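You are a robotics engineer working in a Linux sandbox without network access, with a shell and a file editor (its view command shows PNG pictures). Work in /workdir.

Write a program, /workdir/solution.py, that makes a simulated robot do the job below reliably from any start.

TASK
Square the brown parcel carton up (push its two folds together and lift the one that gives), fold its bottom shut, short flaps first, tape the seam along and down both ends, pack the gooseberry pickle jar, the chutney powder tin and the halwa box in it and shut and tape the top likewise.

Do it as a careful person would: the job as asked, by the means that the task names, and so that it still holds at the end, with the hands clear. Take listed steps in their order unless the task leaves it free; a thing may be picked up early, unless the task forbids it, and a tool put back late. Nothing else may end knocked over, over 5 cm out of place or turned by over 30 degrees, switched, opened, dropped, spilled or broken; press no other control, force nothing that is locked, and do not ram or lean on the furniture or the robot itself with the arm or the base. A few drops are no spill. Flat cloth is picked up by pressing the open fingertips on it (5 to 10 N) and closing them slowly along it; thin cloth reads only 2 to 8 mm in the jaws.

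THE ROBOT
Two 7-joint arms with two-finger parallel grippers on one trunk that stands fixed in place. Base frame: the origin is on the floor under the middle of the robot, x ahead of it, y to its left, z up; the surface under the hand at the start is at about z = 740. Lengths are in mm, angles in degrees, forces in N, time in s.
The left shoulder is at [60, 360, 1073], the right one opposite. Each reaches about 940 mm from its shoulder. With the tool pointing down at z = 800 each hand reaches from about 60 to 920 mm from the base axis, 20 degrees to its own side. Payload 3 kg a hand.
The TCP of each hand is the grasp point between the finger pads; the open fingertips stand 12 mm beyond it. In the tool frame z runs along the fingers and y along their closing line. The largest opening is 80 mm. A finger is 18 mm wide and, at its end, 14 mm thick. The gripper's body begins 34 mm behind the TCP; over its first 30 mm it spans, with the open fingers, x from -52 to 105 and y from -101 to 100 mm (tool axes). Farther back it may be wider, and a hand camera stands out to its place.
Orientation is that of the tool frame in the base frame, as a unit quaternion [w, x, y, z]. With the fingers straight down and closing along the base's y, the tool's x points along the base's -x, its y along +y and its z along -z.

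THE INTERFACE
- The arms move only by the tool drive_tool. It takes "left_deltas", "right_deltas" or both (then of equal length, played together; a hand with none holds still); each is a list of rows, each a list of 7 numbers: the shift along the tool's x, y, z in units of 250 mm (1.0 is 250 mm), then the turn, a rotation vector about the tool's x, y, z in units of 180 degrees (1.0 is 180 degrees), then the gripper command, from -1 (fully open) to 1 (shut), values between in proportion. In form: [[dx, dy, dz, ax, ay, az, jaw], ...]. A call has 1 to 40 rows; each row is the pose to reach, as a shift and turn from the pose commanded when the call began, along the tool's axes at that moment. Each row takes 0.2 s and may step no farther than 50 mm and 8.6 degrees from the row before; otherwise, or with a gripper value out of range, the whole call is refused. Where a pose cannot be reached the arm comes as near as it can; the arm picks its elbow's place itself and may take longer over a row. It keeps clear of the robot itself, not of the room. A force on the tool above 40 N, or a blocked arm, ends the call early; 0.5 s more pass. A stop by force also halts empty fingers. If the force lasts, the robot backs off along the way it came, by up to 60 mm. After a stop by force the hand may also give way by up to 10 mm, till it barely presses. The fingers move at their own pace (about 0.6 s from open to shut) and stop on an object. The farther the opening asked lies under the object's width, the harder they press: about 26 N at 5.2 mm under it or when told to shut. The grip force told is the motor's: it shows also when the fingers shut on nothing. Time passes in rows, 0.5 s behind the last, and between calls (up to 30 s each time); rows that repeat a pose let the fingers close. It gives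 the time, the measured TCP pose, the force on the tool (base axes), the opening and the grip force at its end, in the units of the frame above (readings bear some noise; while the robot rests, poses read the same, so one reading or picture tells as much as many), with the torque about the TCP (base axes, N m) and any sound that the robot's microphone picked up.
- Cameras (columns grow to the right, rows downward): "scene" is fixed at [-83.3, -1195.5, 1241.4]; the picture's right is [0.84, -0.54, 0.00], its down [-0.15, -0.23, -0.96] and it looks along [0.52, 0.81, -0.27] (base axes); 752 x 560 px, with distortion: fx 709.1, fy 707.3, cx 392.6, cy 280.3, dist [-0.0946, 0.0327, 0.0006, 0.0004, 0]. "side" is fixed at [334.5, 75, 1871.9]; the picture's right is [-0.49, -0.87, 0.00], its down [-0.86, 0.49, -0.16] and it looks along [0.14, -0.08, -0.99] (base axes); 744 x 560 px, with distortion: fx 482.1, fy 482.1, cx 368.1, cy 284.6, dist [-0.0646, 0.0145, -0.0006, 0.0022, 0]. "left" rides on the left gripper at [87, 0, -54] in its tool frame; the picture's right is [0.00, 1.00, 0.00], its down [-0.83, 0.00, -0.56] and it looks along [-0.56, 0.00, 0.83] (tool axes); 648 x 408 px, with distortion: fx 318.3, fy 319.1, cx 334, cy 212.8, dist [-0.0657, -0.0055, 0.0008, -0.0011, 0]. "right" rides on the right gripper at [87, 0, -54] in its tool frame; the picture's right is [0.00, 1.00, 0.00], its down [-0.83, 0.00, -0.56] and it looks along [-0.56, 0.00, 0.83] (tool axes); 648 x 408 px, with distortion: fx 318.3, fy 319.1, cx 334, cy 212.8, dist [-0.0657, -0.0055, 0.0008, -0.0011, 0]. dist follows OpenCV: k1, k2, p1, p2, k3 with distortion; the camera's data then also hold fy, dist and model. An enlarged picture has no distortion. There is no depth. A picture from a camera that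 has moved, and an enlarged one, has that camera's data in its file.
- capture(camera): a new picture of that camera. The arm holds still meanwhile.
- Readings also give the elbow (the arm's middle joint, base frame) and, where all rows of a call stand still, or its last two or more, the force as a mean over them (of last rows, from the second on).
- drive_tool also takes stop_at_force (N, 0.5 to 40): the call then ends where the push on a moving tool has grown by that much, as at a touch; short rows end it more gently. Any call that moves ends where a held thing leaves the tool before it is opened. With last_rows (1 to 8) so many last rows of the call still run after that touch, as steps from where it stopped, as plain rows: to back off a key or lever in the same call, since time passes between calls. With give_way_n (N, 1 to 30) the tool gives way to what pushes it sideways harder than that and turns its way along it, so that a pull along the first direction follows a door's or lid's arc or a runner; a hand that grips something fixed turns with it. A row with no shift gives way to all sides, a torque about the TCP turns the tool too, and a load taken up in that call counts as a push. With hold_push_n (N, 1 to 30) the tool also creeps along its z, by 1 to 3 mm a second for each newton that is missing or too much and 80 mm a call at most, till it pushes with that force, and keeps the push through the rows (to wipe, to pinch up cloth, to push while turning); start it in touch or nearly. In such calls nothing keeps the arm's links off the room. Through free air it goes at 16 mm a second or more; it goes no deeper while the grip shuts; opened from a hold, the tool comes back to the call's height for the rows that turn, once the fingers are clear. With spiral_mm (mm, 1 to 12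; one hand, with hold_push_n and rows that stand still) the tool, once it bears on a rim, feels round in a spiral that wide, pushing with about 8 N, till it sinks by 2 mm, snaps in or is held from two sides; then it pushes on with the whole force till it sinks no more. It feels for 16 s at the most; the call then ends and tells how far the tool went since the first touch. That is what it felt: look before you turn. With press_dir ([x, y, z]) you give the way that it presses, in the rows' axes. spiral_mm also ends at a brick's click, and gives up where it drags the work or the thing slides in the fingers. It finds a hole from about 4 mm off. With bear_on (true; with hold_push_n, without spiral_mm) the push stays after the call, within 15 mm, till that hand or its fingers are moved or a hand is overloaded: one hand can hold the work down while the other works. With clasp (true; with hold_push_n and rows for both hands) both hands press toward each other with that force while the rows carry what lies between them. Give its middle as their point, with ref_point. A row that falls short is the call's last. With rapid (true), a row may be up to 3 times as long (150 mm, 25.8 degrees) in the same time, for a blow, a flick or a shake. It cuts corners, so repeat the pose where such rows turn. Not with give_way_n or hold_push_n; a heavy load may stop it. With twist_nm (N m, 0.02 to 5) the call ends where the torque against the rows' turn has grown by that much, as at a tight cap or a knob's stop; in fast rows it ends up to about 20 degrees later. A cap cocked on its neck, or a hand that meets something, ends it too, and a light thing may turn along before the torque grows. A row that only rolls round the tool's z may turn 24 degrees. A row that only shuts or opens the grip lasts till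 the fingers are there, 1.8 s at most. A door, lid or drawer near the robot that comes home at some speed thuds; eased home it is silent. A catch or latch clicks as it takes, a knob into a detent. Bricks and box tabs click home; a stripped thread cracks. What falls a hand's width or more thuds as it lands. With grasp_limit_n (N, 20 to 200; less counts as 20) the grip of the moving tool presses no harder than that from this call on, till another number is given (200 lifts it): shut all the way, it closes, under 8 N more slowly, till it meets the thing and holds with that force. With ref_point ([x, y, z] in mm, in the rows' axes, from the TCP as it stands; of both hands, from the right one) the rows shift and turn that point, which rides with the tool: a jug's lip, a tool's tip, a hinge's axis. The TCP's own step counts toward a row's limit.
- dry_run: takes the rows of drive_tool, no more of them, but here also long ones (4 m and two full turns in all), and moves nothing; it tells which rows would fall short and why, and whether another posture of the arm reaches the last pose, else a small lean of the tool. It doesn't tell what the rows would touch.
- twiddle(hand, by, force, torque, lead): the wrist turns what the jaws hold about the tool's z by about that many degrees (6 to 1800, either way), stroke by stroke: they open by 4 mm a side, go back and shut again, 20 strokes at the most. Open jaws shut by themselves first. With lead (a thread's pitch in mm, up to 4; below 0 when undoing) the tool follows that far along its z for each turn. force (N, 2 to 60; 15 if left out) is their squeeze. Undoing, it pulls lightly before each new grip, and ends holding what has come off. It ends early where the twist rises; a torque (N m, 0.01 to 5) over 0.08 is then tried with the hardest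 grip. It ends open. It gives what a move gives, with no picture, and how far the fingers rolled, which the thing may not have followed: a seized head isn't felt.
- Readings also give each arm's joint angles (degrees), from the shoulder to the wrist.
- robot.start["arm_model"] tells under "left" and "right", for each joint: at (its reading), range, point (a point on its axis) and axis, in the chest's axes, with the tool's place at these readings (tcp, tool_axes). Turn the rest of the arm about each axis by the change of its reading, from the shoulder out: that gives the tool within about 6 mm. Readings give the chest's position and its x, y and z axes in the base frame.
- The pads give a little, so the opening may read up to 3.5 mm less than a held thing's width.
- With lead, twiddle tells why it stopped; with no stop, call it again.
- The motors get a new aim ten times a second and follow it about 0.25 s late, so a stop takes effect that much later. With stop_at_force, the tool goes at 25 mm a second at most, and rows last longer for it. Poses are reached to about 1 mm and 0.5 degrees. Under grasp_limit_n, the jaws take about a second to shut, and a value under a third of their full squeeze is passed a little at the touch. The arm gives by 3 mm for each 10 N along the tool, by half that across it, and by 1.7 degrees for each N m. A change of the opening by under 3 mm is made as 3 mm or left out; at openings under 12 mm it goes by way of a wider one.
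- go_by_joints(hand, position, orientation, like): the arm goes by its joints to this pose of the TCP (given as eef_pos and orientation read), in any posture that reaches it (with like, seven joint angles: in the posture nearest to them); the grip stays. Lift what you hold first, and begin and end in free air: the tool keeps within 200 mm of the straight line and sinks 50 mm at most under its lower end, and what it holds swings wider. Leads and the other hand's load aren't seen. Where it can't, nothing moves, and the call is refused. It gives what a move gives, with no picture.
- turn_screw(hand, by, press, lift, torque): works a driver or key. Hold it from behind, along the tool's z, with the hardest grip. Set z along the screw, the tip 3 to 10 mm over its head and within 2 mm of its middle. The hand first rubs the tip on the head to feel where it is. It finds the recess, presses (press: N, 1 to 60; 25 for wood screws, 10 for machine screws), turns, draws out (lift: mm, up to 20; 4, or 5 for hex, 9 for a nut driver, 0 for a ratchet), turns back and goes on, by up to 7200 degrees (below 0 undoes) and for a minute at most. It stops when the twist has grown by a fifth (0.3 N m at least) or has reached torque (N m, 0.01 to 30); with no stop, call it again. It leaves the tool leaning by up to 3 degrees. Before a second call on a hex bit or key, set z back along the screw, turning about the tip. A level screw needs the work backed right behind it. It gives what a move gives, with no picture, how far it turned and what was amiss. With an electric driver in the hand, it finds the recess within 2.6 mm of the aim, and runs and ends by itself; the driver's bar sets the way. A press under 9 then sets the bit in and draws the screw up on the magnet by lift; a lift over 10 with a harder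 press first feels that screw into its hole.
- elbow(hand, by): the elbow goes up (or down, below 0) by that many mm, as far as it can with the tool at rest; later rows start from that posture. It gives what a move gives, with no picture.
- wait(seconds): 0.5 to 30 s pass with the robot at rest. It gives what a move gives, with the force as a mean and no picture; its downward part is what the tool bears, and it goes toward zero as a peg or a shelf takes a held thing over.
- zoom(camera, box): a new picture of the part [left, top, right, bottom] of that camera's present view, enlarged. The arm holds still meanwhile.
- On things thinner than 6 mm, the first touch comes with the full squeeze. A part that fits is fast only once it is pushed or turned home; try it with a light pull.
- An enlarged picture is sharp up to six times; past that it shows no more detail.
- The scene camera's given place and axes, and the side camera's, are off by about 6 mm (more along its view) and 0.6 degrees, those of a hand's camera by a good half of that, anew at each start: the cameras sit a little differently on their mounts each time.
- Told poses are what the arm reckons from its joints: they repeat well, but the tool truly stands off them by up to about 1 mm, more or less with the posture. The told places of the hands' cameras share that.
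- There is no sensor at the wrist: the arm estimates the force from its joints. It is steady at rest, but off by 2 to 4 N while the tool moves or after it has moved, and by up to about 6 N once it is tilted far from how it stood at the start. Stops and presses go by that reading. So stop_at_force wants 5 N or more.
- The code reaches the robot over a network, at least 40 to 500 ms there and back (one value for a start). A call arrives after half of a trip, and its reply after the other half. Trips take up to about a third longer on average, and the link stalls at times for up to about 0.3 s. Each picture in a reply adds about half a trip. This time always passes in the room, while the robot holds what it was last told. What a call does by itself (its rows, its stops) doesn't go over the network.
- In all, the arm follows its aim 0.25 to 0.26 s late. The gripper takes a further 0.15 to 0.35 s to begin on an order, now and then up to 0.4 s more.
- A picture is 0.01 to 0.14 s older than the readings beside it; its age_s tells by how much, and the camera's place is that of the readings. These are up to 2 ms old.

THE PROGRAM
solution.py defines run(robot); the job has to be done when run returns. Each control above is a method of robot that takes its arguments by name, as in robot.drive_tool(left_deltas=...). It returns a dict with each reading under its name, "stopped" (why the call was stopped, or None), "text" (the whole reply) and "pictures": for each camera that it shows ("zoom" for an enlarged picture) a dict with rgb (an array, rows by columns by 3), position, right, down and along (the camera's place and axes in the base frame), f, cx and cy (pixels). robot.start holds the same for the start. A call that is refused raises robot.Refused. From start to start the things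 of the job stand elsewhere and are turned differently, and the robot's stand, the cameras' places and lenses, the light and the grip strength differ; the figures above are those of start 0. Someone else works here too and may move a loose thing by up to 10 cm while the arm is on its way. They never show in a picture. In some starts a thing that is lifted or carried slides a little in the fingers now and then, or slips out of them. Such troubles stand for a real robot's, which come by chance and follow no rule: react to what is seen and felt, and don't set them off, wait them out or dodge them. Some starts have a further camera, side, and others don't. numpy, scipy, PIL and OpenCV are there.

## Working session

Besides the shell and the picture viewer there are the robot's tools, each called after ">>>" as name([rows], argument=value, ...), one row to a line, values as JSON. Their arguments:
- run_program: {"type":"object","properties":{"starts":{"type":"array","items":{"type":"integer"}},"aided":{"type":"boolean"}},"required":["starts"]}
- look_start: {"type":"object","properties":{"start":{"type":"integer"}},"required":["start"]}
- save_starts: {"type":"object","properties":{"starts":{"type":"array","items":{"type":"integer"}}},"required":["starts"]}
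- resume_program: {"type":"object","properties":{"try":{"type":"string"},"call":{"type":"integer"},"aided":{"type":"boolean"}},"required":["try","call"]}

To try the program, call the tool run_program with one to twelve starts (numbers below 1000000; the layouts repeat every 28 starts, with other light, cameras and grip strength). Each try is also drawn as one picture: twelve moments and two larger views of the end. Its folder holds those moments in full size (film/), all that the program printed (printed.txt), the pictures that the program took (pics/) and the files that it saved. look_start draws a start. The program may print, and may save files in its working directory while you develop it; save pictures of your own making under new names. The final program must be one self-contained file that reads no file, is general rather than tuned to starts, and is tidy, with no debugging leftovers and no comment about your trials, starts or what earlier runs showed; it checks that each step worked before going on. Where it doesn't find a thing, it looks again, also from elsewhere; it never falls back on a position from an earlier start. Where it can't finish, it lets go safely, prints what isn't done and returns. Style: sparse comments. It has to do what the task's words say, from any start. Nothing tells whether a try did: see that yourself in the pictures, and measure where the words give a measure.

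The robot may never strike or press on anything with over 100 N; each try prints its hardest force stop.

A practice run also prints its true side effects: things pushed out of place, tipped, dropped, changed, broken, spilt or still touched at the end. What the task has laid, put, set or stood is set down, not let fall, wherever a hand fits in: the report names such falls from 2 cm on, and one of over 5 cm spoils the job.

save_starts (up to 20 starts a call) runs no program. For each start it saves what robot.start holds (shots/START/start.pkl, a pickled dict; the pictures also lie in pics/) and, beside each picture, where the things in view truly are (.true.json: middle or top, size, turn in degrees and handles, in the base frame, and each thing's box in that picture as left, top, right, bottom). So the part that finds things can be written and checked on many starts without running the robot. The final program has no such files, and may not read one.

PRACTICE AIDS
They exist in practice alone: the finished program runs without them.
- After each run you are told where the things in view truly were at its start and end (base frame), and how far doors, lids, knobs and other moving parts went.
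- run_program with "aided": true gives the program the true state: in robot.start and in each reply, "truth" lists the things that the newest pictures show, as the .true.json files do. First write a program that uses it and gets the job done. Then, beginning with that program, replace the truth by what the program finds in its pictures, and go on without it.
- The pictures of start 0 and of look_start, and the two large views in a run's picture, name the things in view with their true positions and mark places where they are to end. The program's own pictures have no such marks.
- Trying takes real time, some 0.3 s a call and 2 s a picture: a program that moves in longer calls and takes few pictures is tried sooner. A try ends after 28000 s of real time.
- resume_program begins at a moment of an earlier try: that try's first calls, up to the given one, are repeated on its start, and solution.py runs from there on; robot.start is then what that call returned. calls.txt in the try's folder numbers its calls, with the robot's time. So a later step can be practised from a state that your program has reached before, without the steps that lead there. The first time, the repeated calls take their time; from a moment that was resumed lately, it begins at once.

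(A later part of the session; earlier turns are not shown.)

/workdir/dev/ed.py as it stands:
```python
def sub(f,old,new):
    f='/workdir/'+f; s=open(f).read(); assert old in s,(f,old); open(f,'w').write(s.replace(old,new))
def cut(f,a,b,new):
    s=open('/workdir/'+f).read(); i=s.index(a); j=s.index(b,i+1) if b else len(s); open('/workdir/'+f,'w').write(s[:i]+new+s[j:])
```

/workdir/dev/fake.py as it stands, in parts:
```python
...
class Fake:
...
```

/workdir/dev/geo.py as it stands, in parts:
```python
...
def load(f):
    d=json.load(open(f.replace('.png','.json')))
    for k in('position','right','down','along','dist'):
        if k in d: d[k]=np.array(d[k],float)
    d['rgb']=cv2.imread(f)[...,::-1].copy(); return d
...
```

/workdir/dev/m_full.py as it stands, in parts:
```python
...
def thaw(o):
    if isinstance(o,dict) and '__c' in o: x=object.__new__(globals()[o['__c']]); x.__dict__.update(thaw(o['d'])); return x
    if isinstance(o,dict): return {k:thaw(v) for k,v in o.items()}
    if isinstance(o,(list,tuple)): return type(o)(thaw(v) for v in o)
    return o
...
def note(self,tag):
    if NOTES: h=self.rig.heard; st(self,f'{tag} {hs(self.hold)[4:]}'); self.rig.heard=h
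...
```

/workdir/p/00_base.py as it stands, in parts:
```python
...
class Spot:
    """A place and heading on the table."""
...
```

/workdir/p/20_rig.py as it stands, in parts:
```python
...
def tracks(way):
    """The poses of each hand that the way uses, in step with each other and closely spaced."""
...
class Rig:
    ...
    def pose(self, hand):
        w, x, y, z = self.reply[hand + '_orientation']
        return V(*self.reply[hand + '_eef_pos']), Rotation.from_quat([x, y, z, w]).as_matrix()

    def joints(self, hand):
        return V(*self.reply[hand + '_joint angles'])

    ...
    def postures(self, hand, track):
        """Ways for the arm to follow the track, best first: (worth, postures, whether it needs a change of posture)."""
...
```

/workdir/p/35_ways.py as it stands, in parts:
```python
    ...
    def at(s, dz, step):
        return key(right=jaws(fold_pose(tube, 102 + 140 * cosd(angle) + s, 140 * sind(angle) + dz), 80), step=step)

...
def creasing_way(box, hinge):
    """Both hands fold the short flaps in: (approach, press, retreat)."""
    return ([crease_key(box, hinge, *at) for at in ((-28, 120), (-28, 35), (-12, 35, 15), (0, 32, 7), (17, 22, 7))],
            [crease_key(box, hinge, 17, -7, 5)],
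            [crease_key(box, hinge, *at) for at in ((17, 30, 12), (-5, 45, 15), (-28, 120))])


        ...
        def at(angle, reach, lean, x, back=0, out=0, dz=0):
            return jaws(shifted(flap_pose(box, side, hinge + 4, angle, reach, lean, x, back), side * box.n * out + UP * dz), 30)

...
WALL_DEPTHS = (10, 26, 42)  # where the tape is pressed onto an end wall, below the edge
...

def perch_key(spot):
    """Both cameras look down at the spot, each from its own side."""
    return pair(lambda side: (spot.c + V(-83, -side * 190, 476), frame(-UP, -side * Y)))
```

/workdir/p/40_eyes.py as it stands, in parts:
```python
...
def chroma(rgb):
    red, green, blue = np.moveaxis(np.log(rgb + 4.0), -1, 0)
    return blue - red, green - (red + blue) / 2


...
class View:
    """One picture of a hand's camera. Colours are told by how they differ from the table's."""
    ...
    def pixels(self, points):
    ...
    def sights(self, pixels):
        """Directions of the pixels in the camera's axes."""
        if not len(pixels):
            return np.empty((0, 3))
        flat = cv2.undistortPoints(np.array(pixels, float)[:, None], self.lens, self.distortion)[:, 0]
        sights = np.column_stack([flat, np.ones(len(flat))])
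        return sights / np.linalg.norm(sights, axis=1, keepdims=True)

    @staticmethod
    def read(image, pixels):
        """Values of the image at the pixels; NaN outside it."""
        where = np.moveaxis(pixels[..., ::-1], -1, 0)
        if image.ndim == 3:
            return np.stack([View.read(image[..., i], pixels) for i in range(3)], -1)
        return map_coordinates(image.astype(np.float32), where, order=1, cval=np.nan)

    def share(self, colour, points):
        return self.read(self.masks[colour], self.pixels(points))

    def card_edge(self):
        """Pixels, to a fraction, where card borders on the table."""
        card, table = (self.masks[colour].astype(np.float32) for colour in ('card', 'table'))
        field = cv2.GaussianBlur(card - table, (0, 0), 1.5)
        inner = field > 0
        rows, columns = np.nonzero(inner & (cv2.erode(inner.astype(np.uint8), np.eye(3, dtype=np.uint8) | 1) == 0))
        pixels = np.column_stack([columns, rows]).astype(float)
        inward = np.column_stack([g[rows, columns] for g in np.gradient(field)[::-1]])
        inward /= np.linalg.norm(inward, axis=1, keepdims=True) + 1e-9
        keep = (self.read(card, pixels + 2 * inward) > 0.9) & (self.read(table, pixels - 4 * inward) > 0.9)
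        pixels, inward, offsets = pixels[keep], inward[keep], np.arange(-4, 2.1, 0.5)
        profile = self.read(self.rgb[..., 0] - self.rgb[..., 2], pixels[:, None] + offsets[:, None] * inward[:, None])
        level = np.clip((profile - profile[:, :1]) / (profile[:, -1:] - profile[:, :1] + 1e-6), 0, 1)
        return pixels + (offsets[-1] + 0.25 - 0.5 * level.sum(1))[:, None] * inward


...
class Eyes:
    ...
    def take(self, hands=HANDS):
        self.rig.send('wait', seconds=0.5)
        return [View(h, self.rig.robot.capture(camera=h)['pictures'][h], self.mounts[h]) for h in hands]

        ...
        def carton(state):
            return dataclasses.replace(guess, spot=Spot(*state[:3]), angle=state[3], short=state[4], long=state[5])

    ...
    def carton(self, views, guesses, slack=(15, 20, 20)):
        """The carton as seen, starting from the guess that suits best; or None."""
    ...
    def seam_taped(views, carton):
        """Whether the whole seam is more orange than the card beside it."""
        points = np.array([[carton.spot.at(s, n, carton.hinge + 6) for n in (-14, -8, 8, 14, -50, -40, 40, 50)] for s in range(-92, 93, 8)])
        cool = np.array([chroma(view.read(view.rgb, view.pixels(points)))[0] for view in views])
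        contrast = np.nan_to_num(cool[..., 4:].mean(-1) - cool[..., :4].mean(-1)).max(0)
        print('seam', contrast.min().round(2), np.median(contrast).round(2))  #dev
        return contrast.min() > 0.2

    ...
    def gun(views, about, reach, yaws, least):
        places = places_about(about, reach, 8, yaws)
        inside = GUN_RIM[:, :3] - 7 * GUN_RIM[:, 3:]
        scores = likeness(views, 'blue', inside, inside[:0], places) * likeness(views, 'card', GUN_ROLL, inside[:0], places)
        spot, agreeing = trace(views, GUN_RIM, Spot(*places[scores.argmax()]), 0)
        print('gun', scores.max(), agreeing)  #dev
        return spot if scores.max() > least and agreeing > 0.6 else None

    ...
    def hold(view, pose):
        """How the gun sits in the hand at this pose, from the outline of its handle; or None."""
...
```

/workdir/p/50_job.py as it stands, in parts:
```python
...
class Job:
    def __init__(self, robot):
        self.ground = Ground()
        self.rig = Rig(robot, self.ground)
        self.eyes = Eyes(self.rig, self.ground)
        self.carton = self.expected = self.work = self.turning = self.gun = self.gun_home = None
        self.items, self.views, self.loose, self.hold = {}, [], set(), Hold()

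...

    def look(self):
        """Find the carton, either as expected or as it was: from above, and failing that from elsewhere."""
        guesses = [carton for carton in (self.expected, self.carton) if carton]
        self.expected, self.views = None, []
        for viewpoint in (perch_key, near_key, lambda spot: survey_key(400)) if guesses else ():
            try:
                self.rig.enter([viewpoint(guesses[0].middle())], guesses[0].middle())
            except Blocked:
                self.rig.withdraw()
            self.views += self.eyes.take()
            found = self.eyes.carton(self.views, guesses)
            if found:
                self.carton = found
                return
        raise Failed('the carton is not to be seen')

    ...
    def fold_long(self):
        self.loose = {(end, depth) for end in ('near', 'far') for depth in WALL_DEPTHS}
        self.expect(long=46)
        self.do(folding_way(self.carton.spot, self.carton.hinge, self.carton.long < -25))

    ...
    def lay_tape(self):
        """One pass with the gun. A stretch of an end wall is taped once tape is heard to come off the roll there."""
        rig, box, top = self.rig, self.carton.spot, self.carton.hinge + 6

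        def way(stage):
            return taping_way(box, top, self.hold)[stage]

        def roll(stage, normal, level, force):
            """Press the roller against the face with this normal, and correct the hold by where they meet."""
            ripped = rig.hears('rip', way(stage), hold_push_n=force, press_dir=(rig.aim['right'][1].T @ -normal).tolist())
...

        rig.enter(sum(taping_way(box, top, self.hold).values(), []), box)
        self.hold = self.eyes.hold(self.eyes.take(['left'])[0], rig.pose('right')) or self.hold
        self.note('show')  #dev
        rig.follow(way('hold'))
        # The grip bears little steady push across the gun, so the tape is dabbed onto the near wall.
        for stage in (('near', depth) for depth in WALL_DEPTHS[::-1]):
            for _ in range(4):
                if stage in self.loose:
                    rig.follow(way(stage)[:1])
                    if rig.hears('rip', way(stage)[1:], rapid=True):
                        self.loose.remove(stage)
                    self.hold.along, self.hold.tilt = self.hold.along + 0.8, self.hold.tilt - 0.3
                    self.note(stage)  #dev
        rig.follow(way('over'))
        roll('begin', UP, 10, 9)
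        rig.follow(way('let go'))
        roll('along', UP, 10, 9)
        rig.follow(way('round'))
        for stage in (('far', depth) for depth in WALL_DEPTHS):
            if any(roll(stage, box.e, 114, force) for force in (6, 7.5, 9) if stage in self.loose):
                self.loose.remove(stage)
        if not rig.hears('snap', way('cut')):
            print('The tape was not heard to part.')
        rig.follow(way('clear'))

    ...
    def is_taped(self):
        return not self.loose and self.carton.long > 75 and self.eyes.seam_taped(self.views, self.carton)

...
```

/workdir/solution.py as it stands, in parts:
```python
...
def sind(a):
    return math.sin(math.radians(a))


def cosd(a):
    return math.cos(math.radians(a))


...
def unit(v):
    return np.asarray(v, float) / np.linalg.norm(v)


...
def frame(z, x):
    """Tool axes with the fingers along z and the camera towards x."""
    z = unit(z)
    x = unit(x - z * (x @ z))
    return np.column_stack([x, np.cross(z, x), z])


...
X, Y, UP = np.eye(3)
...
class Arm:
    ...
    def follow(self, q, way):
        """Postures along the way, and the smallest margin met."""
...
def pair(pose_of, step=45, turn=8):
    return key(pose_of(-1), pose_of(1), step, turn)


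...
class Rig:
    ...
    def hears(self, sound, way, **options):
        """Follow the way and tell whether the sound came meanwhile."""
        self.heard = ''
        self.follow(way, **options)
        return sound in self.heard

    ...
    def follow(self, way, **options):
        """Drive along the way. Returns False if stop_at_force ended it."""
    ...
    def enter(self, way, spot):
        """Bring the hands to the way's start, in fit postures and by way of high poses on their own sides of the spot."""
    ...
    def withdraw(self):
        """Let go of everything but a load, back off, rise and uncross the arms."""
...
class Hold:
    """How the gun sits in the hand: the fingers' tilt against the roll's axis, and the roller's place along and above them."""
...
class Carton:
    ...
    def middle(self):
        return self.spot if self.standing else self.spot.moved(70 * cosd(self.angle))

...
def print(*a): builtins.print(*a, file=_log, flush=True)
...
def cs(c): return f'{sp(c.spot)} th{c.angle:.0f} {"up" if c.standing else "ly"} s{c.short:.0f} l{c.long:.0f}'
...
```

View /workdir/view/a.png

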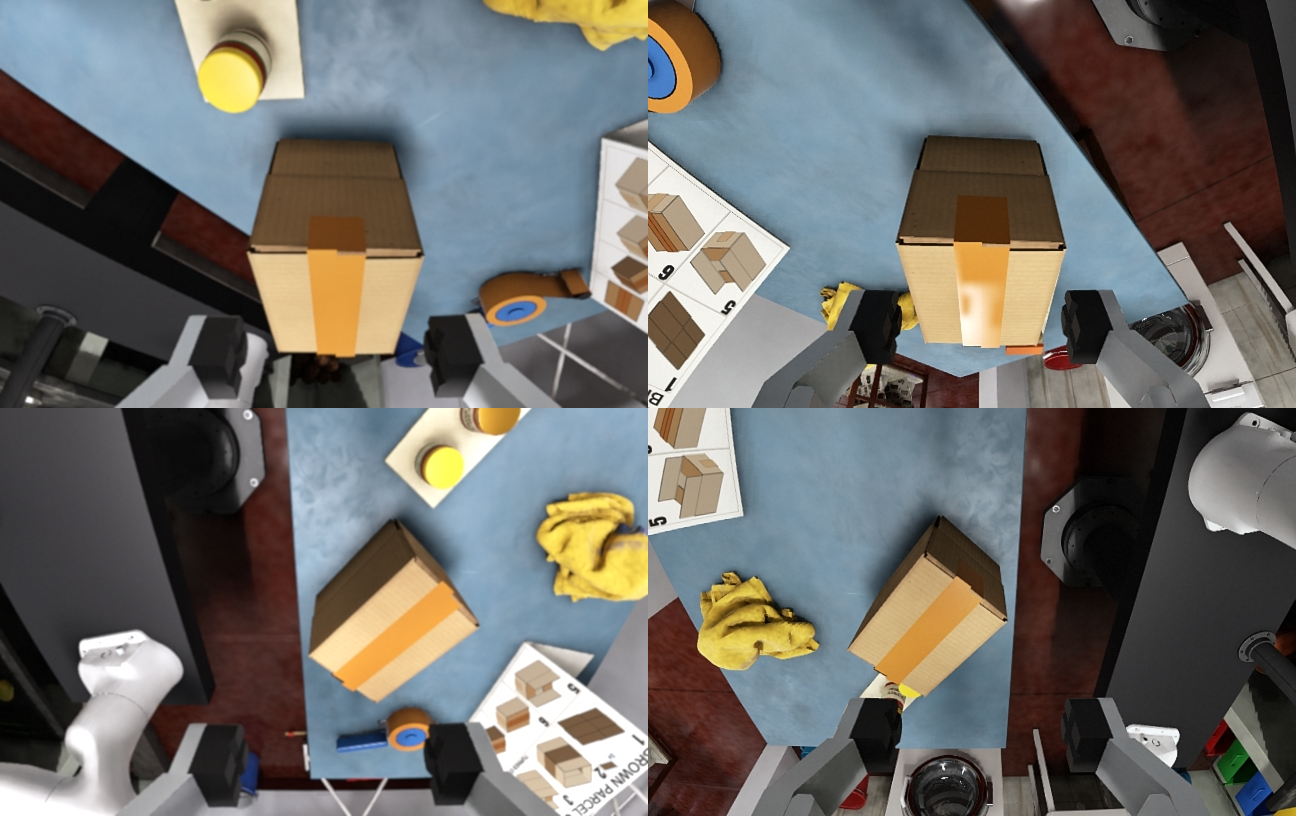

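```bash
cd /workdir; cat > /tmp/e1.py <<'EOF'
exec(open('dev/ed.py').read())
cut('p/40_eyes.py','    @staticmethod\n    def seam_taped','    @staticmethod\n    def gun(','''    @staticmethod
    def taped(views, carton):
        """Whether the seam and its ends down the walls are more orange all along than the card beside them."""
        box, top = carton.spot, carton.hinge + 6
        faces = [(UP, [(s, top) for s in range(-92, 93, 8)])]
        faces += [(side * box.e, [(side * 104, top - depth) for depth in range(10, 31, 4)]) for side in (-1, 1)]
        least = []
        for normal, line in faces:
            points = np.array([[box.at(s, n, z) for n in (-14, -8, 8, 14, -50, -40, 40, 50)] for s, z in line])
            contrast = np.zeros(len(line))
            for view in views:
                if unit(view.origin - points[0, 0]) @ normal > 0.35:
                    cool = chroma(view.read(view.rgb, view.pixels(points)))[0]
                    contrast = np.fmax(contrast, cool[:, 4:].mean(1) - cool[:, :4].mean(1))
            least.append(contrast.min())
        print('seam', np.round(least, 2))  #dev
        return min(least) > 0.2

''')
sub('p/35_ways.py','def perch_key(spot):','''def ends_key(spot):
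    """Each camera looks at an end wall of the standing carton."""
    return pair(lambda side: (spot.at(side * 215, 0, 300), frame(-UP * cosd(10) - side * spot.e * sind(10), side * spot.e)))


def perch_key(spot):''')
f='p/50_job.py'
sub(f,"self.items, self.views, self.loose, self.hold = {}, [], set(), Hold()","self.items, self.views, self.hold = {}, [], Hold()")
sub(f,"        self.loose = {(end, depth) for end in ('near', 'far') for depth in WALL_DEPTHS}\n","")
sub(f,'''            try:
                self.rig.enter([viewpoint(guesses[0].middle())], guesses[0].middle())
            except Blocked:
                self.rig.withdraw()
            self.views += self.eyes.take()
''','''            self.view_from(viewpoint, guesses[0].middle())
''')
sub(f,'''    def look(self):''','''    def view_from(self, viewpoint, spot):
        try:
            self.rig.enter([viewpoint(spot)], spot)
        except Blocked:
            self.rig.withdraw()
        self.views += self.eyes.take()

    def look(self):''')
sub(f,'''                if stage in self.loose:
                    rig.follow(way(stage)[:1])
                    if rig.hears('rip', way(stage)[1:], rapid=True):
                        self.loose.remove(stage)
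                    self.hold.along, self.hold.tilt = self.hold.along + 0.8, self.hold.tilt - 0.3
                    self.note(stage)  #dev
''','''                rig.follow(way(stage)[:1])
                ripped = rig.hears('rip', way(stage)[1:], rapid=True)
                self.hold.along, self.hold.tilt = self.hold.along + 0.8, self.hold.tilt - 0.3
                self.note(stage)  #dev
                if ripped:
                    break
''')
sub(f,'''            if any(roll(stage, box.e, 114, force) for force in (6, 7.5, 9) if stage in self.loose):
                self.loose.remove(stage)
''','''            for force in (6, 7.5, 9):
                if roll(stage, box.e, 114, force):
                    break
''')
sub(f,"One pass with the gun. A stretch of an end wall is taped once tape is heard to come off the roll there.","One pass with the gun. On the end walls each press is repeated until tape is heard to come off the roll.")
sub(f,"        return not self.loose and self.carton.long > 75 and self.eyes.seam_taped(self.views, self.carton)","        self.view_from(ends_key, self.carton.spot)\n        return self.carton.long > 75 and self.eyes.taped(self.views, self.carton)")
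EOF
python3 /tmp/e1.py; python3 dev/build.py dev/m_full.py; cat > /tmp/t1.py <<'EOF'
exec(open('/workdir/solution.py').read())
sh=pickle.load(open('/workdir/runs/089_start30/shots2.pkl','rb'))
st=pickle.load(open('/workdir/runs/088_start30/state6.pkl','rb'))
c=thaw(sh[-1]['fits'][-1])[1]; m=st['mounts']
print([ (s['n'],s['hand']) for s in sh], cs(c))
vs=[View(s['hand'],s['pic'],m[s['hand']]) for s in sh[-4:]]
print(Eyes.taped(vs,c))
box,top=c.spot,c.hinge+6
for side,v in zip((-1,1),vs[:2]):
    pts=np.array([[box.at(side*104,n,top-d) for n in (-14,-8,8,14,-50,-40,40,50)] for d in range(2,70,4)])
    cool=chroma(v.read(v.rgb,v.pixels(pts)))[0]; print((cool[:,4:].mean(1)-cool[:,:4].mean(1)).round(2), v.read(v.rgb,v.pixels(pts))[4].round())
EOF
python3 /tmp/t1.py; cat dev/fake.py
```

```text
1835 lines
import glob,pickle,json,sys
src=''.join(open(f).read() for f in sorted(glob.glob('/workdir/p/*.py')) if '40_' not in f)
exec(src); exec(open('/workdir/dev/truth.py').read().replace("_log = open('log.txt', 'w')","_log=sys.stdout"))
from multiprocessing import Pool
EDGE=json.load(open('/workdir/dev/edges.json')); G21=pickle.load(open('/workdir/runs/060_start21/state1.pkl','rb'))['job']['ground']['d']
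def alltruth(s):
    T={}
    for f in glob.glob(f'/workdir/shots/{s}/pics/*.true.json'): T.update(tdict(json.load(open(f))['things']))
    return T
class Fake:
    class Refused(Exception): pass
    def __init__(s,n):
        s.start=pickle.load(open(f'/workdir/shots/{n}/start.pkl','rb')); s.arms={h:Arm(s.start,h) for h in HANDS}
        s.q={h:V(*s.start[h+'_joint angles']) for h in HANDS}; s.cmd={h:s.arms[h].forward(s.q[h])[:2] for h in HANDS}; s.t=0; s.w=20; s.reset()
    def reset(s): s.m={h:99 for h in HANDS}; s.g=999; s.c=999; s.j=''; s.jg=999; s.tab=999; s.t0=s.t
    def reply(s):
        r={'stopped':None,'text':'heard: rip, snap','t':s.t}
        for h in HANDS:
            p,R=s.cmd[h]; x,y,z,w=Rotation.from_matrix(R).as_quat()
            r.update({h+'_eef_pos':p,h+'_orientation':[w,x,y,z],h+'_joint angles':s.q[h],h+'_grip_width':s.w,h+'_ft_force':[0,0,0]})
        return r
    def check(s,jump=False):
        B={h:s.job.rig.solid(h,s.q[h]) for h in HANDS}; g=gap(B['left'],B['right'])
        if jump: s.jg=min(s.jg,g)
        elif g<s.g: s.g=g; s.at=f'{s.cmd["left"][0].round()}{s.cmd["right"][0].round()}'
        for h in HANDS: s.c=min(s.c,s.job.ground.clearance(B[h][6:],s.ignore))
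    def drive_tool(s,**k):
        base=dict(s.cmd); rows={h:k[h+'_deltas'] for h in HANDS if h+'_deltas' in k}
        for i in range(len(next(iter(rows.values())))):
            for h in rows:
                r=np.array(rows[h][i]); p,R=base[h]; s.cmd[h]=(p+R@r[:3]*250,R@cv2.Rodrigues(r[3:6]*math.pi)[0])
                s.q[h],m=s.arms[h].solve(s.q[h],s.cmd[h],relax=1); s.m[h]=min(s.m[h],m)
            s.t+=.2
            if i%2==0: s.check()
        s.t+=.7; return s.reply()
    def dry_run(s,**k):
        q=dict(s.q); at=dict(s.cmd); rows={h:k[h+'_deltas'] for h in HANDS if h+'_deltas' in k}; out={}
        for i in range(len(next(iter(rows.values())))):
            for h in rows:
                r=np.array(rows[h][i]); p,R=s.cmd[h]; to=(p+R@r[:3]*250,R@cv2.Rodrigues(r[3:6]*math.pi)[0])
                for pose in between(at[h],to,row_count(at[h],to,45,8)):
                    q[h],m=s.arms[h].solve(q[h],pose,relax=1)
                    if m<.5: A=s.arms[h]; out.setdefault(h,f'{h} hand would fall short {i}j{np.minimum(q[h]-A.low,A.high-q[h]).argmin()+1}')
                at[h]=to
            a,b=[s.arms[h].body(q[h]) for h in HANDS]
            if min(gap(a[:LINKS],b),gap(a,b[:LINKS]))<15: out.setdefault('o',f'other arm {i}')
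        if out: s.j+='['+' '.join(v[0]+v.split()[-1] for v in out.values())+']'
        return {'text':' '.join(out.values())}
    def wait(s,seconds): s.t+=seconds; return s.reply()
    def go_by_joints(s,hand,position,orientation,like):
        q0=s.q[hand]; w,x,y,z=orientation; s.j+=hand[0]
        for t in np.linspace(0,1,12): s.q[hand]=q0+(V(*like)-q0)*t; s.check(True)
        s.cmd[hand]=(V(*position),Rotation.from_quat([x,y,z,w]).as_matrix()); s.t+=4; return s.reply()
class Eyes:
    def __init__(s,rig,ground): s.rig,s.ground=rig,ground
    def setup(s,n):
        T=alltruth(n); c=T['carton inside']; o=V(*c['top'])+rot(UP,c['yaw'])@V(0,45,0); e=EDGE[str(n)]
        s.c=Carton(Spot(o[0],o[1],c['yaw']%360)); s.g=Spot(*e['gun']); s.i={k:Item(Spot(*T[k]['centre'][:2],T[k]['yaw']),T[k]['foot_top_z'][1]-740) for k in ITEMS}
        s.sh=(round((e['edge']-EDGE['21']['edge'])/4),round((e['right']-EDGE['21']['right'])/4)); b=T[TIN]
        m=(V(*T[JAR]['centre'])+V(*T[HALWA]['centre'])+V(*T[TIN]['centre']))/3; s.board=Spot(m[0],m[1],b['yaw'])
    def take(s,hands=HANDS): return [None]*len(hands)
    def hold(s,*a): return None
    def seek_carton(s,*a): return s.c
    def fit_carton(s,v,guess,*a,**k): return guess,1
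    def carton(s,v,guess,*a,**k): return guess[0]
    def seam_taped(s,*a): return True
    def inside(s,*a): return True
    def gun(s,v,about,reach,*a,**k): return s.g if reach>200 else about
    def items(s,v): return dict(s.i)
    def item(s,v,name,*a,**k): return s.i[name]
    def map_table(s,v,carton,gun,items):
        from scipy.ndimage import shift
        g=s.ground; mv=lambda f:shift(f,s.sh,order=0,mode='nearest'); g.table=mv(G21['table'])
        for k in('tall','high'): g.things[k]=G21['things'][k][0],mv(G21['things'][k][1])
        g.mark('gun',58,gun_outlines(gun)); g.mark('low',8,[rectangle(s.board,(-55,55),(-135,135))])
        for name,item in items.items(): g.mark(name,item.top,[KINDS[name].outline(item.spot)])
Job.note=lambda *a:None
def one(n):
    out=[]; r=Fake(n); job=Job(r); r.job=job; job.eyes.setup(n); r.ignore=[]
    global print
    print=lambda *a:None
    for i,(name,step,test) in enumerate(job.steps()):
        if i>LAST: break
        r.step=i; r.reset(); r.w=KINDS[name[9:]].width if 'pack' in name else 20; r.ignore=['gun'] if 'tape' in name else [name[9:]]; t=time.time(); c0=job.carton
        try: step(); job.look()
        except Failed as e: out.append(f'{n}  {name} FAILED {e} {r.j}'); break
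        try: test()
        except Failed as e: out.append(f'  {name} FAILED {e}'); break
        if i==1: out.append(f'{n}: flat{sp(c0.spot)} -> {sp(job.carton.spot.moved(-60))} work{sp(job.work)} edge {EDGE[str(n)]["edge"]:.0f}')
        bad=r.j.count('[')>BAD or min(r.m.values())<0 or r.g<(5 if 'long' in name else 12 if 'tape' in name else 30) or r.c<10 or r.jg<30
        if bad or VERB: out.append(f'  {i:2d} {name[:18]:18s} L{r.m["left"]:4.0f} R{r.m["right"]:4.0f} gap{r.g:4.0f} room{r.c:4.0f} jumps {r.j:5s} {r.jg:4.0f}  {r.at if r.g<35 else ""}')
    return '\n'.join(out)
if __name__=='__main__':
    VERB='-v' in sys.argv; BAD=0 if '-j' in sys.argv else 1; LAST=([int(a[2:]) for a in sys.argv if a.startswith('-l')] or [99])[0]
    N=[int(a) for a in sys.argv[1:] if a.isdigit()] or range(28)
    with Pool(2) as p:
        for o in p.imap(one,N): builtins.print(o,flush=True)
```

```bash
cd /workdir; cat log.txt; sed -i 's/def seam_taped/def taped/' dev/fake.py; cat dev/s13.py; cat dev/truth.py
```

```text
[(87, 'left'), (88, 'right'), (92, 'left'), (93, 'right'), (97, 'left'), (98, 'right')] (550.2,-162.2,229.4) th86 up s91 l87
seam [0.8 0.7 0.9]
True
[0.2 0.9 0.7 0.7 0.7 0.7 0.7 0.7 0.7 0.7 0.5 0.  0.  0.  0.  0.  0. ] [[110.  63.  24.]
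 [110.  63.  25.]
 [108.  62.  23.]
 [105.  59.  23.]
 [105.  78.  49.]
 [105.  78.  49.]
 [ 95.  71.  45.]
 [ 93.  70.  45.]]
[-0.2  1.2  0.9  1.   1.   1.   1.   1.   0.9  0.9  0.9  0.9  0.9  0.9  0.9  0.4  0. ] [[80. 43. 11.]
 [80. 42. 10.]
 [81. 43. 12.]
 [79. 42. 11.]
 [78. 59. 37.]
 [82. 61. 39.]
 [81. 61. 39.]
 [79. 59. 38.]]
exec(open('/workdir/dev/fake.py').read().split("if __name__")[0])
r=Fake(21); job=Job(r); rig=job.rig; r.job=job
def best(way,hands=HANDS,apart=False):
    T=tracks(way); C={}
    for h in hands:
        A=rig.arms[h]; C[h]=[(min(A.follow(qs[0],T[h])[1],30),qs) for w,qs,ch in rig.postures(h,T[h])[:4]]
    o=[max([c[0] for c in C[h]],default=-99) for h in hands]
    if apart:
        B={h:[[rig.arms[h].body(q) for q in qs] for m,qs in C[h] if m>0] for h in hands}
        o.append(max([min(min(gap(p[:LINKS],q),gap(p,q[:LINKS])) for p,q in zip(a,b)) for a in B['left'] for b in B['right']],default=-99))
    return '/'.join(f'{x:3.0f}' for x in o)
def one(a):
    box=Spot(*a)
    return f"{a} crease {best(sum(creasing_way(box,168),[]))} {best(sum(creasing_way(box,99),[]))} tape {best(sum(taping_way(box,174,Hold()).values(),[]),apart=True)} turn {best(turning_way(box,Spot(*box.at(20)[:2],265)))}"
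if __name__=='__main__':
    with Pool(2) as p:
        for o in p.imap(one,eval(sys.argv[1])): builtins.print(o,flush=True)


# ---- dev: truth-backed eyes
import pickle, builtins, os, sys, time, traceback
np.set_printoptions(precision=1, suppress=True, linewidth=200)
_log = open('log.txt', 'w')
def print(*a): builtins.print(*a, file=_log, flush=True)
def tdict(t): return {x['name'].replace('brown parcel ', ''): x for x in t}
def cfit(T, th=None):
    w=[x['now'] if 'back' not in n else 180-x['now'] for n,x in T.items() if 'wall' in n]
    th=w[0] if w else (th or 90); d=140*V(cosd(th),0,sind(th)); n=V(-sind(th),0,cosd(th)); A,B=V(-100,0,0),V(100,0,0)
    M={'left wall':A+d,'right wall':B,'back wall':B+d}; P,Q=[],[]
    for e,g in(('bottom',-1),('top',1)):
        M.update({f'front {e} flap':V(0,51*g,-1.3),f'back {e} flap':d+V(0,51*g,1.9),f'left {e} flap':A+d/2+1.7*n+V(0,47*g,0),f'right {e} flap':B+d/2-1.7*n+V(0,47*g,0)})
    for k,v in M.items():
        if 'carton '+k in T:
            x=T['carton '+k]; P.append(v); Q.append(x['pivot'])
            if 'wall' in k: P.append(v+V(0,-100,0)); Q.append(V(*x['pivot'])+100*V(*x['axis']))
    if 'carton' in T: P.append(V(0,0,-1.3)); Q.append(T['carton']['centre'])
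    P,Q=np.array(P,float),np.array(Q,float)
    R=Rotation.align_vectors(Q-Q.mean(0),P-P.mean(0))[0].as_matrix()
    return Q.mean(0)-R@P.mean(0),R,th
def flaps(T): return ' '.join(f"{''.join(w[0] for w in n.split()[1:3])}={x['now']:.0f}" for n,x in sorted(T.items()) if 'now' in x and 'wall' not in n)
def true_carton(T, guess):
    o,R,th=cfit(T,guess.angle); yaw=azimuth(R[:,0])%360; standing=abs(R[2,1])>.7
    mid=o+R@V(70*cosd(th),0,70*sind(th))
    c=mid if standing or R[2,2]<0 else o
    end='top' if guess.shut else 'bottom'
    f=lambda names,d:float(np.mean([T[f'carton {n} {end} flap']['now'] for n in names if f'carton {n} {end} flap' in T] or [d]))
    return dataclasses.replace(guess,spot=Spot(c[0],c[1],yaw),angle=th,standing=standing,short=f(('left','right'),guess.short),long=f(('front','back'),guess.long))
def sp(s): return f'({s.c[0]:.1f},{s.c[1]:.1f},{s.yaw:.1f})'
def cs(c): return f'{sp(c.spot)} th{c.angle:.0f} {"up" if c.standing else "ly"} s{c.short:.0f} l{c.long:.0f}'
def true_ground(ground,T,edge):
    P=ground.points(); ground.table=ground.distance((P[...,0]>edge)&(P[...,1]>-770)&(P[...,1]<520))
    g=T['blue tape gun']; gun=Spot(*g['centre'][:2],g['yaw']); ground.mark('gun',58,gun_outlines(gun))
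    b=T['food board']; ground.mark('board',8,[rectangle(Spot(*b['centre'][:2],b['yaw']),(-55,55),(-135,135))])
    far=P[...,0]>edge+np.where(P[...,1]<-200,385,420)
    ground.things['far']=130,ground.distance(far); ground.things['high']=270,ground.distance(far&(P[...,1]<-200))+80
    items={}
    for n in ITEMS:
        x=T[n]; s=Spot(*x['centre'][:2],x['yaw']); items[n]=Item(s,x['foot_top_z'][1]-740,x['size'][1])
        ground.mark(n,items[n].top,[rectangle(s,(-40,40),(-20,20)) if 'box' in n else circle(s.c,27.5)])
    return gun,items
```

```bash
cd /workdir; export OMP_NUM_THREADS=1; time python3 dev/s13.py "[(460,-110,238),(460,-110,232),(460,-80,238),(460,-80,232),(460,-50,238),(470,-110,236),(470,-80,236),(480,-130,235),(480,-100,235),(480,-70,235),(490,-110,233),(460,-110,244)]"; python3 dev/sm.py 088 29; python3 dev/sm.py 087 12;  python3 dev/fake.py -l1 | cut -c1-150
```

```text
(460, -110, 238) crease  30/ 13  30/ 12 tape  26/ 30/ 31 turn  30/  6
(460, -110, 232) crease  30/  7  30/  6 tape  27/ 25/ 46 turn  30/  4
(460, -80, 238) crease  30/ 13  30/ 10 tape  23/ 30/ 39 turn  28/  8
(460, -80, 232) crease  30/  7  30/  3 tape  23/ 23/ 54 turn  28/  4
(460, -50, 238) crease  30/ 12  30/  8 tape  19/ 29/ 47 turn  26/ 10
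(470, -110, 236) crease  30/ 13  30/ 11 tape  28/ 30/ 33 turn  30/  7
(470, -80, 236) crease  30/ 13  30/  6 tape  24/ 30/ 42 turn  29/  9
(480, -130, 235) crease  30/ 14  30/ 13 tape  30/ 30/ 28 turn  30/  8
(480, -100, 235) crease  30/ 13  30/ 11 tape  28/ 30/ 37 turn  30/  9
(480, -70, 235) crease  30/ 12  30/  7 tape  24/ 30/ 45 turn  30/ 11
(490, -110, 233) crease  30/ 14  30/ 12 tape  30/ 30/ 37 turn  30/  9
(460, -110, 244) crease  30/  2  30/ 17 tape  22/ 30/ 16 turn  30/  9
## 088_start29  0#0 1#17 2#34 3#64 4#112 end#172 t311 real401
 0: work (460.0,-110.0,238.0)
 2: #37 t93 drive 40 L[ 0.2 10.8 4.8] 50 R[ 1.7 -3. 10.3] 40 row 37 (right hand): LIMIT at 47 N (the readin | #44 th36 ly s0 l4 q0.99 from(40.8,-2.9,0.1) err(0.8,-0.9,-0.3) | #47 t121 drive 40 L[0.3 3.8 4. ] 50 R[ 1.2 -1.9 4. ] 40 row 37 (right hand): LIMIT at 44 N (the readin | #54 th37 ly s0 l3 q0.97 from(31.0,-4.5,0.9) err(0.5,-1.3,-0.1)
 3: #73 th70 ly s1 l1 q0.98 from(-16.0,1.3,0.1) err(0.6,-0.5,-0.2) | dry l9:meet 14/0 | dry l9:meet 11/0 | dry l9:meet 14/0 | dry l9:meet 11/0 | dry l9:meet 15/0 | Interrupted: no posture suits the work | #95 th54 up s-16 l7 q0.16 from(-43.5,-12.7,-12.9) err(-37.1,39.9,-23.6) | #103 th70 ly s1 l-0 q0.99 from(19.6,1.2,-0.1) err(-0.2,-1.2,0.0)
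 4: dry r12:j4 at its 45/0 | dry r12:j4 at its 45/0 | dry r12:j4 at its 45/0 | dry r12:j4 at its 45/0 | dry r12:j4 at its 45/0 | Interrupted: no posture suits the work | dry r12:j4 at its 45/0 | dry r12:j4 at its 45/0 | dry r12:j4 at its 45/0 | dry r12:j4 at its 45/0 | dry r12:j4 at its 45/0 | Interrupted: no posture suits the work | dry r12:j4 at its 45/0 | dry r12:j4 at its 45/0 | dry r12:j4 at its 45/0 | dry r12:j4 at its 45/0 | dry r12:j4 at its 45/0 | Interrupted: no posture suits the work | dry r12:j4 at its 45/0 | dry r12:j4 at its 45/0 | dry r12:j4 at its 45/0 | dry r12:j4 at its 45/0 | dry r12:j4 at its 45/0 | Interrupted: no posture suits the work | dry r12:j4 at its 45/0 | dry r12:j4 at its 45/0 | dry r12:j4 at its 45/0 | dry r12:j4 at its 45/0 | dry r12:j4 at its 45/0 | Interrupted: no posture suits the work | Traceback (most recent call last): | File "solution.py", line 1781, in run | print(f'== {i} {name} #{px.n} t{px.t:.0f} real{time.time()-t0:.0f}'); job.perform(step,test) | ~~~~~~~~~~~^^^^^^^^^^^ | File "solution.py", line 1407, in perform | raise Failed(f'it did not work in {TRIES} tries') | <run_path>.Failed: it did not work in 5 tries
## 087_start12  2#47 end#65 t115 real36
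 2: 19 z 891.1 [-0.1 -0.3  0.7] FR [ 0.4 -3.1 -1.5] FL [-1.8  3.7 -0.3] [ 65.2 -24.4 -84.8 154.5  -9.2  34.   -7.8] 40.1 | 20 z 892.1 [ 0.  -0.2  0.5] FR [ 0.  -2.5 -1.5] FL [-0.2  3.   0. ] [ 65.  -24.5 -84.3 154.5  -9.1  34.1  -7.5] 40.1 | 21 z 892.6 [ 0.5 -0.1  0.3] FR [ 0.4 -2.8 -0.5] FL [-0.9  3.3  1.4] [ 65.1 -24.4 -84.2 154.5  -9.1  34.1  -7.4] 40.1 | 22 z 892.9 [-0.1 -0.1  0.2] FR [ 2.2 -3.1 -2.5] FL [-0.4  2.8  0.9] [ 64.7 -24.5 -83.6 154.7  -9.1  34.   -7.1] 40.1 | #56  (75.0,-0.3,-0.0) th84 bb=0 bt=0 fb=0 ft=0 lb=0 lt=0 rb=-0 rt=-0 L[-0.4  2.8  0.9] 50 R[ 2.2 -3.1 -2.5] 40 | 23 z 891.1 [ 0.3 -1.1  1. ] FR [-0.3 -4.2  3. ] FL [-0.4  3.5  0.1] [ 65.7 -24.2 -84.1 154.9  -8.7  33.4  -6.9] 40.3 | #59  (74.2,-0.1,0.1) th85 bb=0 bt=0 fb=0 ft=0 lb=0 lt=0 rb=-0 rt=-0 L[-0.4  3.5  0.1] 50 R[-0.3 -4.2  3. ] 40 | 24 z 891.0 [ 0.6 -3.2  3.6] FR [-4.3 -8.5 11. ] FL [0.1 5.6 0.2] [ 66.3 -24.2 -84.3 154.9  -8.4  33.2  -6.9] 40.5 | #62  (74.1,0.2,0.0) th86 bb=0 bt=0 fb=0 ft=0 lb=0 lt=0 rb=-0 rt=-0 L[0.1 5.6 0.2] 50 R[-4.3 -8.5 11. ] 40 | 25 z 890.9 [ 0.8 -1.4  3.5] FR [-2.6 -3.9 10.8] FL [ 0.5 -0.8  0.1] [ 66.6 -24.4 -84.5 154.9  -8.2  33.1  -6.9] 40.7 | #65  (73.9,0.4,0.1) th87 bb=0 bt=0 fb=0 ft=0 lb=0 lt=0 rb=-0 rt=-0 L[ 0.5 -0.8  0.1] 50 R[-2.6 -3.9 10.8] 41 | Traceback (most recent call last): | File "solution.py", line 1777, in run | print(f'== {i} {name} #{px.n} t{px.t:.0f} real{time.time()-t0:.0f}'); job.perform(step,test) | ~~~~~~~~~~~^^^^^^^^^^^ | File "solution.py", line 1400, in perform | action() | ~~~~~~^^ | File "solution.py", line 1823, in square | raise Failed('x') | <run_path>.Failed: x
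0: flat(438.7,-8.5,277.0) -> (455.0,10.0,256.0) work(520.0,-110.0,230.4) edge 288
1: flat(391.9,-189.4,267.0) -> (455.0,-160.0,262.0) work(460.0,-130.0,238.0) edge 250
2: flat(589.4,-202.4,293.0) -> (515.0,-160.0,270.0) work(540.0,-170.0,228.8) edge 392
3: flat(571.2,-184.4,329.0) -> (530.0,-120.0,270.0) work(490.0,-130.0,233.5) edge 356
4: flat(632.0,-99.8,287.0) -> (605.0,-50.0,262.0) work(520.0,-80.0,230.4) edge 388
5: flat(623.9,-68.4,267.0) -> (470.0,-40.0,262.0) work(520.0,-130.0,230.4) edge 388
6: flat(477.8,-137.7,264.0) -> (515.0,-160.0,262.0) work(500.0,-160.0,236.0) edge 292
7: flat(638.0,-56.2,271.0) -> (620.0,-70.0,270.0) work(520.0,-110.0,234.4) edge 400
8: flat(590.0,-10.0,270.0) -> (590.0,-10.0,270.0) work(540.0,-90.0,228.8) edge 408
9: flat(548.3,-78.2,280.0) -> (545.0,-80.0,270.0) work(530.0,-130.0,229.6) edge 392
10: flat(584.7,-77.5,322.0) -> (590.0,-80.0,270.0) work(520.0,-130.0,230.4) edge 396
11: flat(547.2,-85.4,281.0) -> (545.0,-50.0,270.0) work(520.0,-70.0,230.4) edge 396
12: flat(528.2,-242.8,238.0) -> (455.0,-180.0,262.0) work(470.0,-170.0,236.5) edge 305
13: flat(657.1,-116.6,297.0) -> (620.0,-80.0,262.0) work(570.0,-140.0,227.0) edge 444
14: flat(540.0,-210.0,270.0) -> (500.0,-170.0,270.0) work(510.0,-160.0,235.2) edge 360
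15: flat(590.0,-60.0,270.0) -> (605.0,-60.0,270.0) work(530.0,-70.0,229.6) edge 396
16: flat(525.3,-205.2,280.0) -> (515.0,-140.0,270.0) work(490.0,-130.0,233.5) edge 340
17: flat(558.0,-127.4,272.0) -> (558.0,-127.4,272.0) work(520.0,-130.0,234.4) edge 404
18: flat(540.0,-110.0,270.0) -> (540.0,-110.0,270.0) work(490.0,-100.0,233.5) edge 356
19: flat(697.2,-31.6,259.0) -> (620.0,-20.0,262.0) work(590.0,-110.0,226.0) edge 508
20: flat(648.4,-151.2,299.0) -> (620.0,-100.0,270.0) work(580.0,-110.0,226.5) edge 448
21: flat(490.0,-10.0,270.0) -> (490.0,-10.0,270.0) work(510.0,-110.0,231.2) edge 312
22: flat(503.8,-124.9,283.0) -> (455.0,-130.0,256.0) work(540.0,-150.0,224.8) edge 344
23: flat(540.0,-160.0,270.0) -> (470.0,-170.0,270.0) work(540.0,-150.0,228.8) edge 356
24: flat(687.8,-136.1,257.0) -> (530.0,-150.0,262.0) work(570.0,-130.0,227.0) edge 448
25: flat(637.9,-185.6,273.0) -> (590.0,-110.0,270.0) work(580.0,-120.0,226.5) edge 440
26: flat(690.0,-160.0,270.0) -> (530.0,-170.0,270.0) work(550.0,-170.0,228.0) edge 484
27: flat(491.0,2.6,272.0) -> (470.0,-20.0,270.0) work(520.0,-110.0,230.4) edge 356
real	0m46.810s
user	1m2.150s
sys	0m0.132s
```

```bash
cd /workdir; export OMP_NUM_THREADS=1; cat dev/s14.py; cat > /tmp/t2.py <<'EOF'
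exec(open('/workdir/dev/fake.py').read().split("if __name__")[0])
print=builtins.print
r=Fake(1); job=Job(r); rig=job.rig; r.job=job
Q=pickle.load(open('/workdir/runs/088_start29/qlog.pkl','rb'))
last=Q[-1][2]; print(last)
rig.reply=dict(rig.reply,**last)
A=rig.arms['right']; print(A.low,A.high)
box=Spot(460,-110,238)
way=sum(creasing_way(box,168),[]); T=tracks(way)['right']
for w,qs,ch in rig.postures('right',T): print(round(w,1),ch,qs[0].round(),np.max(qs,0).round(),np.min(qs,0).round())
qs,m=A.follow(rig.joints('right'),[rig.pose('right')]+T); print(m,np.round(qs))
EOF
python3 /tmp/t2.py; grep -m3 dry runs/088_start29/log.txt | cut -c1-400; grep dry runs/088_start29/log.txt | tail -1
```

```text
exec(open('/workdir/dev/fake.py').read().split("if __name__")[0])
foot = dotted(rectangle(ORIGIN, (-104, 104), (-74, 74)))
stand = dotted(rectangle(ORIGIN, (-130, 130), (-80, 80)))
parts=dict(stand=(stand,[]),spread=(swept(spreading_way(ORIGIN)),['gun']),turn=(swept(turning_way(ORIGIN, ORIGIN.moved(40))),['gun']),tapeB=(swept(sum(taping_way(ORIGIN, 174, Hold()).values(), []), gun=True),['gun']),
 crease=(swept(sum(creasing_way(ORIGIN, 99), [])),['gun',*ITEMS]),fold=(swept(folding_way(ORIGIN, 99, True)),['gun',*ITEMS]),tapeT=(swept(sum(taping_way(ORIGIN, 106, Hold()).values(), []), gun=True),['gun',*ITEMS]))
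for n in map(int,sys.argv[2:]):
    r=Fake(n); job=Job(r); job.eyes.setup(n); e=job.eyes; e.map_table(None,e.c,e.g,e.i); g=job.ground
    builtins.print(n,'edge',EDGE[str(n)]['edge'],'board',sp(e.board),{k[:3]:sp(v.spot) for k,v in e.i.items()})
    for a in eval(sys.argv[1]):
        s=Spot(*a); o=[]
        for k,(sol,ign) in parts.items():
            m=moved_to(sol,s); c=g.clearance(m,ign)
            if c<25: o.append(f"{k} {c:.0f} "+min((t for t in g.things if t not in ign),key=lambda t:g.clearance(m,[u for u in g.things if u!=t]))[:4])
        builtins.print('   ',a,f'sup {g.support(moved_to(foot,s)):.0f}',' | '.join(o))
{'stopped': None, 'left_eef_pos': [378.8, 81.0, 1215.8], 'left_orientation': [-0.001, 0.708, 0.706, 0.001], 'left_joint angles': [20.0, -25.8, 16.9, 122.3, 7.2, 82.6, -55.7], 'right_eef_pos': [378.4, -297.8, 1216.9], 'right_orientation': [-0.001, -0.706, 0.708, 0.001], 'right_joint angles': [79.3, -63.3, -38.1, 132.1, -34.3, 102.8, -38.5]}
[-164.  -99. -164.   27. -164.  -33. -209.] [164.  99. 164. 174. 164. 179. 119.]
0.2 True [  67.  -49.  -80.  159. -136.  -16. -117.] [  92.  -47.  -80.  161. -126.    7. -117.] [  65.  -62. -106.  155. -146.  -17. -130.]
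-4.6 True [-113.   50.  100.  158. -138.  -15. -115.] [ -87.   62.  100.  161. -127.    6. -115.] [-114.   47.   74.  155. -147.  -17. -129.]
-13.4 True [-117.   42.   98.  164. -113.  -21. -143.] [ -93.   72.  101.  167. -102.   15. -143.] [-121.   33.   70.  160. -126.  -28. -162.]
-24.6 True [  61.  -38.  -81.  165. -107.  -24. -148.] [  85.  -38.  -81.  174.  -73.   20. -148.] [  58.  -77. -111.  161. -124.  -24. -194.]
-11.670091017908122 [[  79.  -63.  -38.  132.  -34.  103.  -39.]
 [  59.  -94.  -95.  174.  -88.   32. -187.]
 [  60.  -89. -105.  174.  -98.   26. -188.]
 [  64.  -86. -115.  171. -108.   20. -187.]
 [  69.  -86. -108.  169. -109.   26. -177.]
 [  74.  -84. -104.  168. -109.   29. -172.]
 [  80.  -84. -105.  164. -115.   28. -166.]
 [  82.  -84. -111.  162. -121.   26. -164.]
 [  81.  -80. -103.  164. -113.   25. -164.]
 [  74.  -75. -101.  168. -107.   19. -169.]
 [  67.  -72.  -95.  172.  -94.   13. -178.]
 [  59.  -77.  -89.  174.  -78.   15. -191.]]
   #77 dry left hand would fall short: row 9, 10, 11, 12, 13, 14 (row 9: the arm would meet the other arm; short by 14.0 mm and 0.0 degrees; another posture of the arm reaches the last pose)
   #79 dry left hand would fall short: row 9, 10, 11, 12, 13, 14 (row 9: the arm would meet the other arm; short by 11.0 mm and 0.0 degrees; another posture of the arm reaches the last pose)
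   #82 dry left hand would fall short: row 9, 10, 11, 12, 13, 14 (row 9: the arm would meet the other arm; short by 14.0 mm and 0.0 degrees; another posture of the arm reaches the last pose)
   #165 dry right hand would fall short: row 12, 13, 14, 15, 23 (row 12: joint 4 at its end (1 is at the shoulder); short by 45.0 mm and 0.0 degrees; another posture of the arm reaches the last pose)
```

```bash
cd /workdir; export OMP_NUM_THREADS=1; cat > /tmp/t3.py <<'EOF'
import pickle,numpy as np
from scipy.spatial.transform import Rotation
np.set_printoptions(precision=1,suppress=True,linewidth=200)
Q=pickle.load(open('/workdir/runs/088_start29/qlog.pkl','rb'))
for i,(n,k,r) in enumerate(Q):
    if r['stopped'] and 'limit' in r['stopped']:
        print(r['stopped']); p=Q[i-1][2]
        for h in('left','right'):
            w,x,y,z=p[h+'_orientation']; R=Rotation.from_quat([x,y,z,w]).as_matrix(); o=np.array(p[h+'_eef_pos'])
            print(h,[tuple((o+R@np.array(row[:3])*250).round(1).tolist()) for row in k[h+'_deltas'][28:]])
            print(' end',r[h+'_eef_pos'],r[h+'_joint angles'])
EOF
python3 /tmp/t3.py; grep -n "^ *3[5-9]\|^ *4[0-9]" runs/088_start29/calls.txt | cut -c1-260 | head -20; ls runs/088_start29/film
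```

```text
stopped in row 37 (right hand): the force on the tool passed its limit at 47 N (the readings are from after the stop); the commanded pose is now the measured one
left [(439.9, -171.0, 755.9), (439.9, -171.0, 755.9), (439.9, -171.0, 755.9), (439.9, -171.0, 755.9), (439.9, -171.0, 755.9), (439.9, -171.0, 755.9), (439.9, -171.0, 755.9), (440.3, -141.0, 766.0), (440.2, -135.1, 808.0), (440.2, -129.2, 850.0), (440.1, -123.3, 892.0), (440.1, -117.4, 934.0)]
 end [443.4, -157.5, 757.2] [-81.0, -62.3, 127.6, 114.1, 132.3, 63.4, 54.6]
right [(435.1, -387.6, 890.4), (435.1, -386.6, 889.9), (435.1, -385.7, 889.3), (435.1, -384.7, 888.8), (435.2, -383.7, 888.2), (435.2, -382.7, 887.7), (435.2, -381.8, 887.1), (435.2, -381.8, 887.1), (435.2, -381.8, 887.1), (435.2, -381.8, 887.1), (435.2, -381.8, 887.1), (435.2, -381.8, 887.1)]
 end [438.6, -386.9, 898.1] [36.1, -11.0, -46.6, 157.6, 18.0, 34.1, -24.0]
stopped in row 37 (right hand): the force on the tool passed its limit at 44 N (the readings are from after the stop); the commanded pose is now the measured one
left [(442.8, -207.7, 756.7), (442.8, -207.7, 756.7), (442.8, -207.7, 756.7), (442.8, -207.7, 756.7), (442.8, -207.7, 756.7), (442.8, -207.7, 756.7), (442.8, -207.7, 756.7), (443.3, -177.7, 766.6), (443.2, -171.5, 808.6), (443.2, -165.4, 850.5), (443.1, -159.2, 892.5), (443.1, -153.1, 934.5)]
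 end [445.0, -199.9, 756.9] [-82.1, -64.5, 129.0, 107.2, 132.2, 60.4, 58.0]
right [(436.8, -420.7, 891.3), (436.8, -419.8, 890.8), (436.9, -418.8, 890.2), (436.9, -417.8, 889.7), (436.9, -416.8, 889.1), (436.9, -415.8, 888.6), (436.9, -414.9, 888.0), (436.9, -414.9, 888.0), (436.9, -414.9, 888.0), (436.9, -414.9, 888.0), (436.9, -414.9, 888.0), (436.9, -414.9, 888.0)]
 end [440.6, -421.7, 900.3] [36.2, -10.6, -51.7, 155.5, 15.7, 36.7, -26.3]
35:35 78.6 s dry_run
36:36 85.1 s drive_tool
37:37 92.9 s drive_tool
38:38 95.3 s drive_tool
39:39 97.7 s drive_tool
40:40 97.8 s dry_run
41:41 103.6 s drive_tool
42:42 104.7 s wait
43:43 104.8 s capture
44:44 105.0 s capture
45:45 105.6 s dry_run
46:46 112.9 s drive_tool
47:47 120.8 s drive_tool
48:48 124.3 s drive_tool
49:49 126.5 s drive_tool
00_0s.png
01_18s.png
02_42s.png
03_64s.png
04_85s.png
05_113s.png
06_141s.png
07_167s.png
08_203s.png
09_226s.png
10_268s.png
11_311s.png
```

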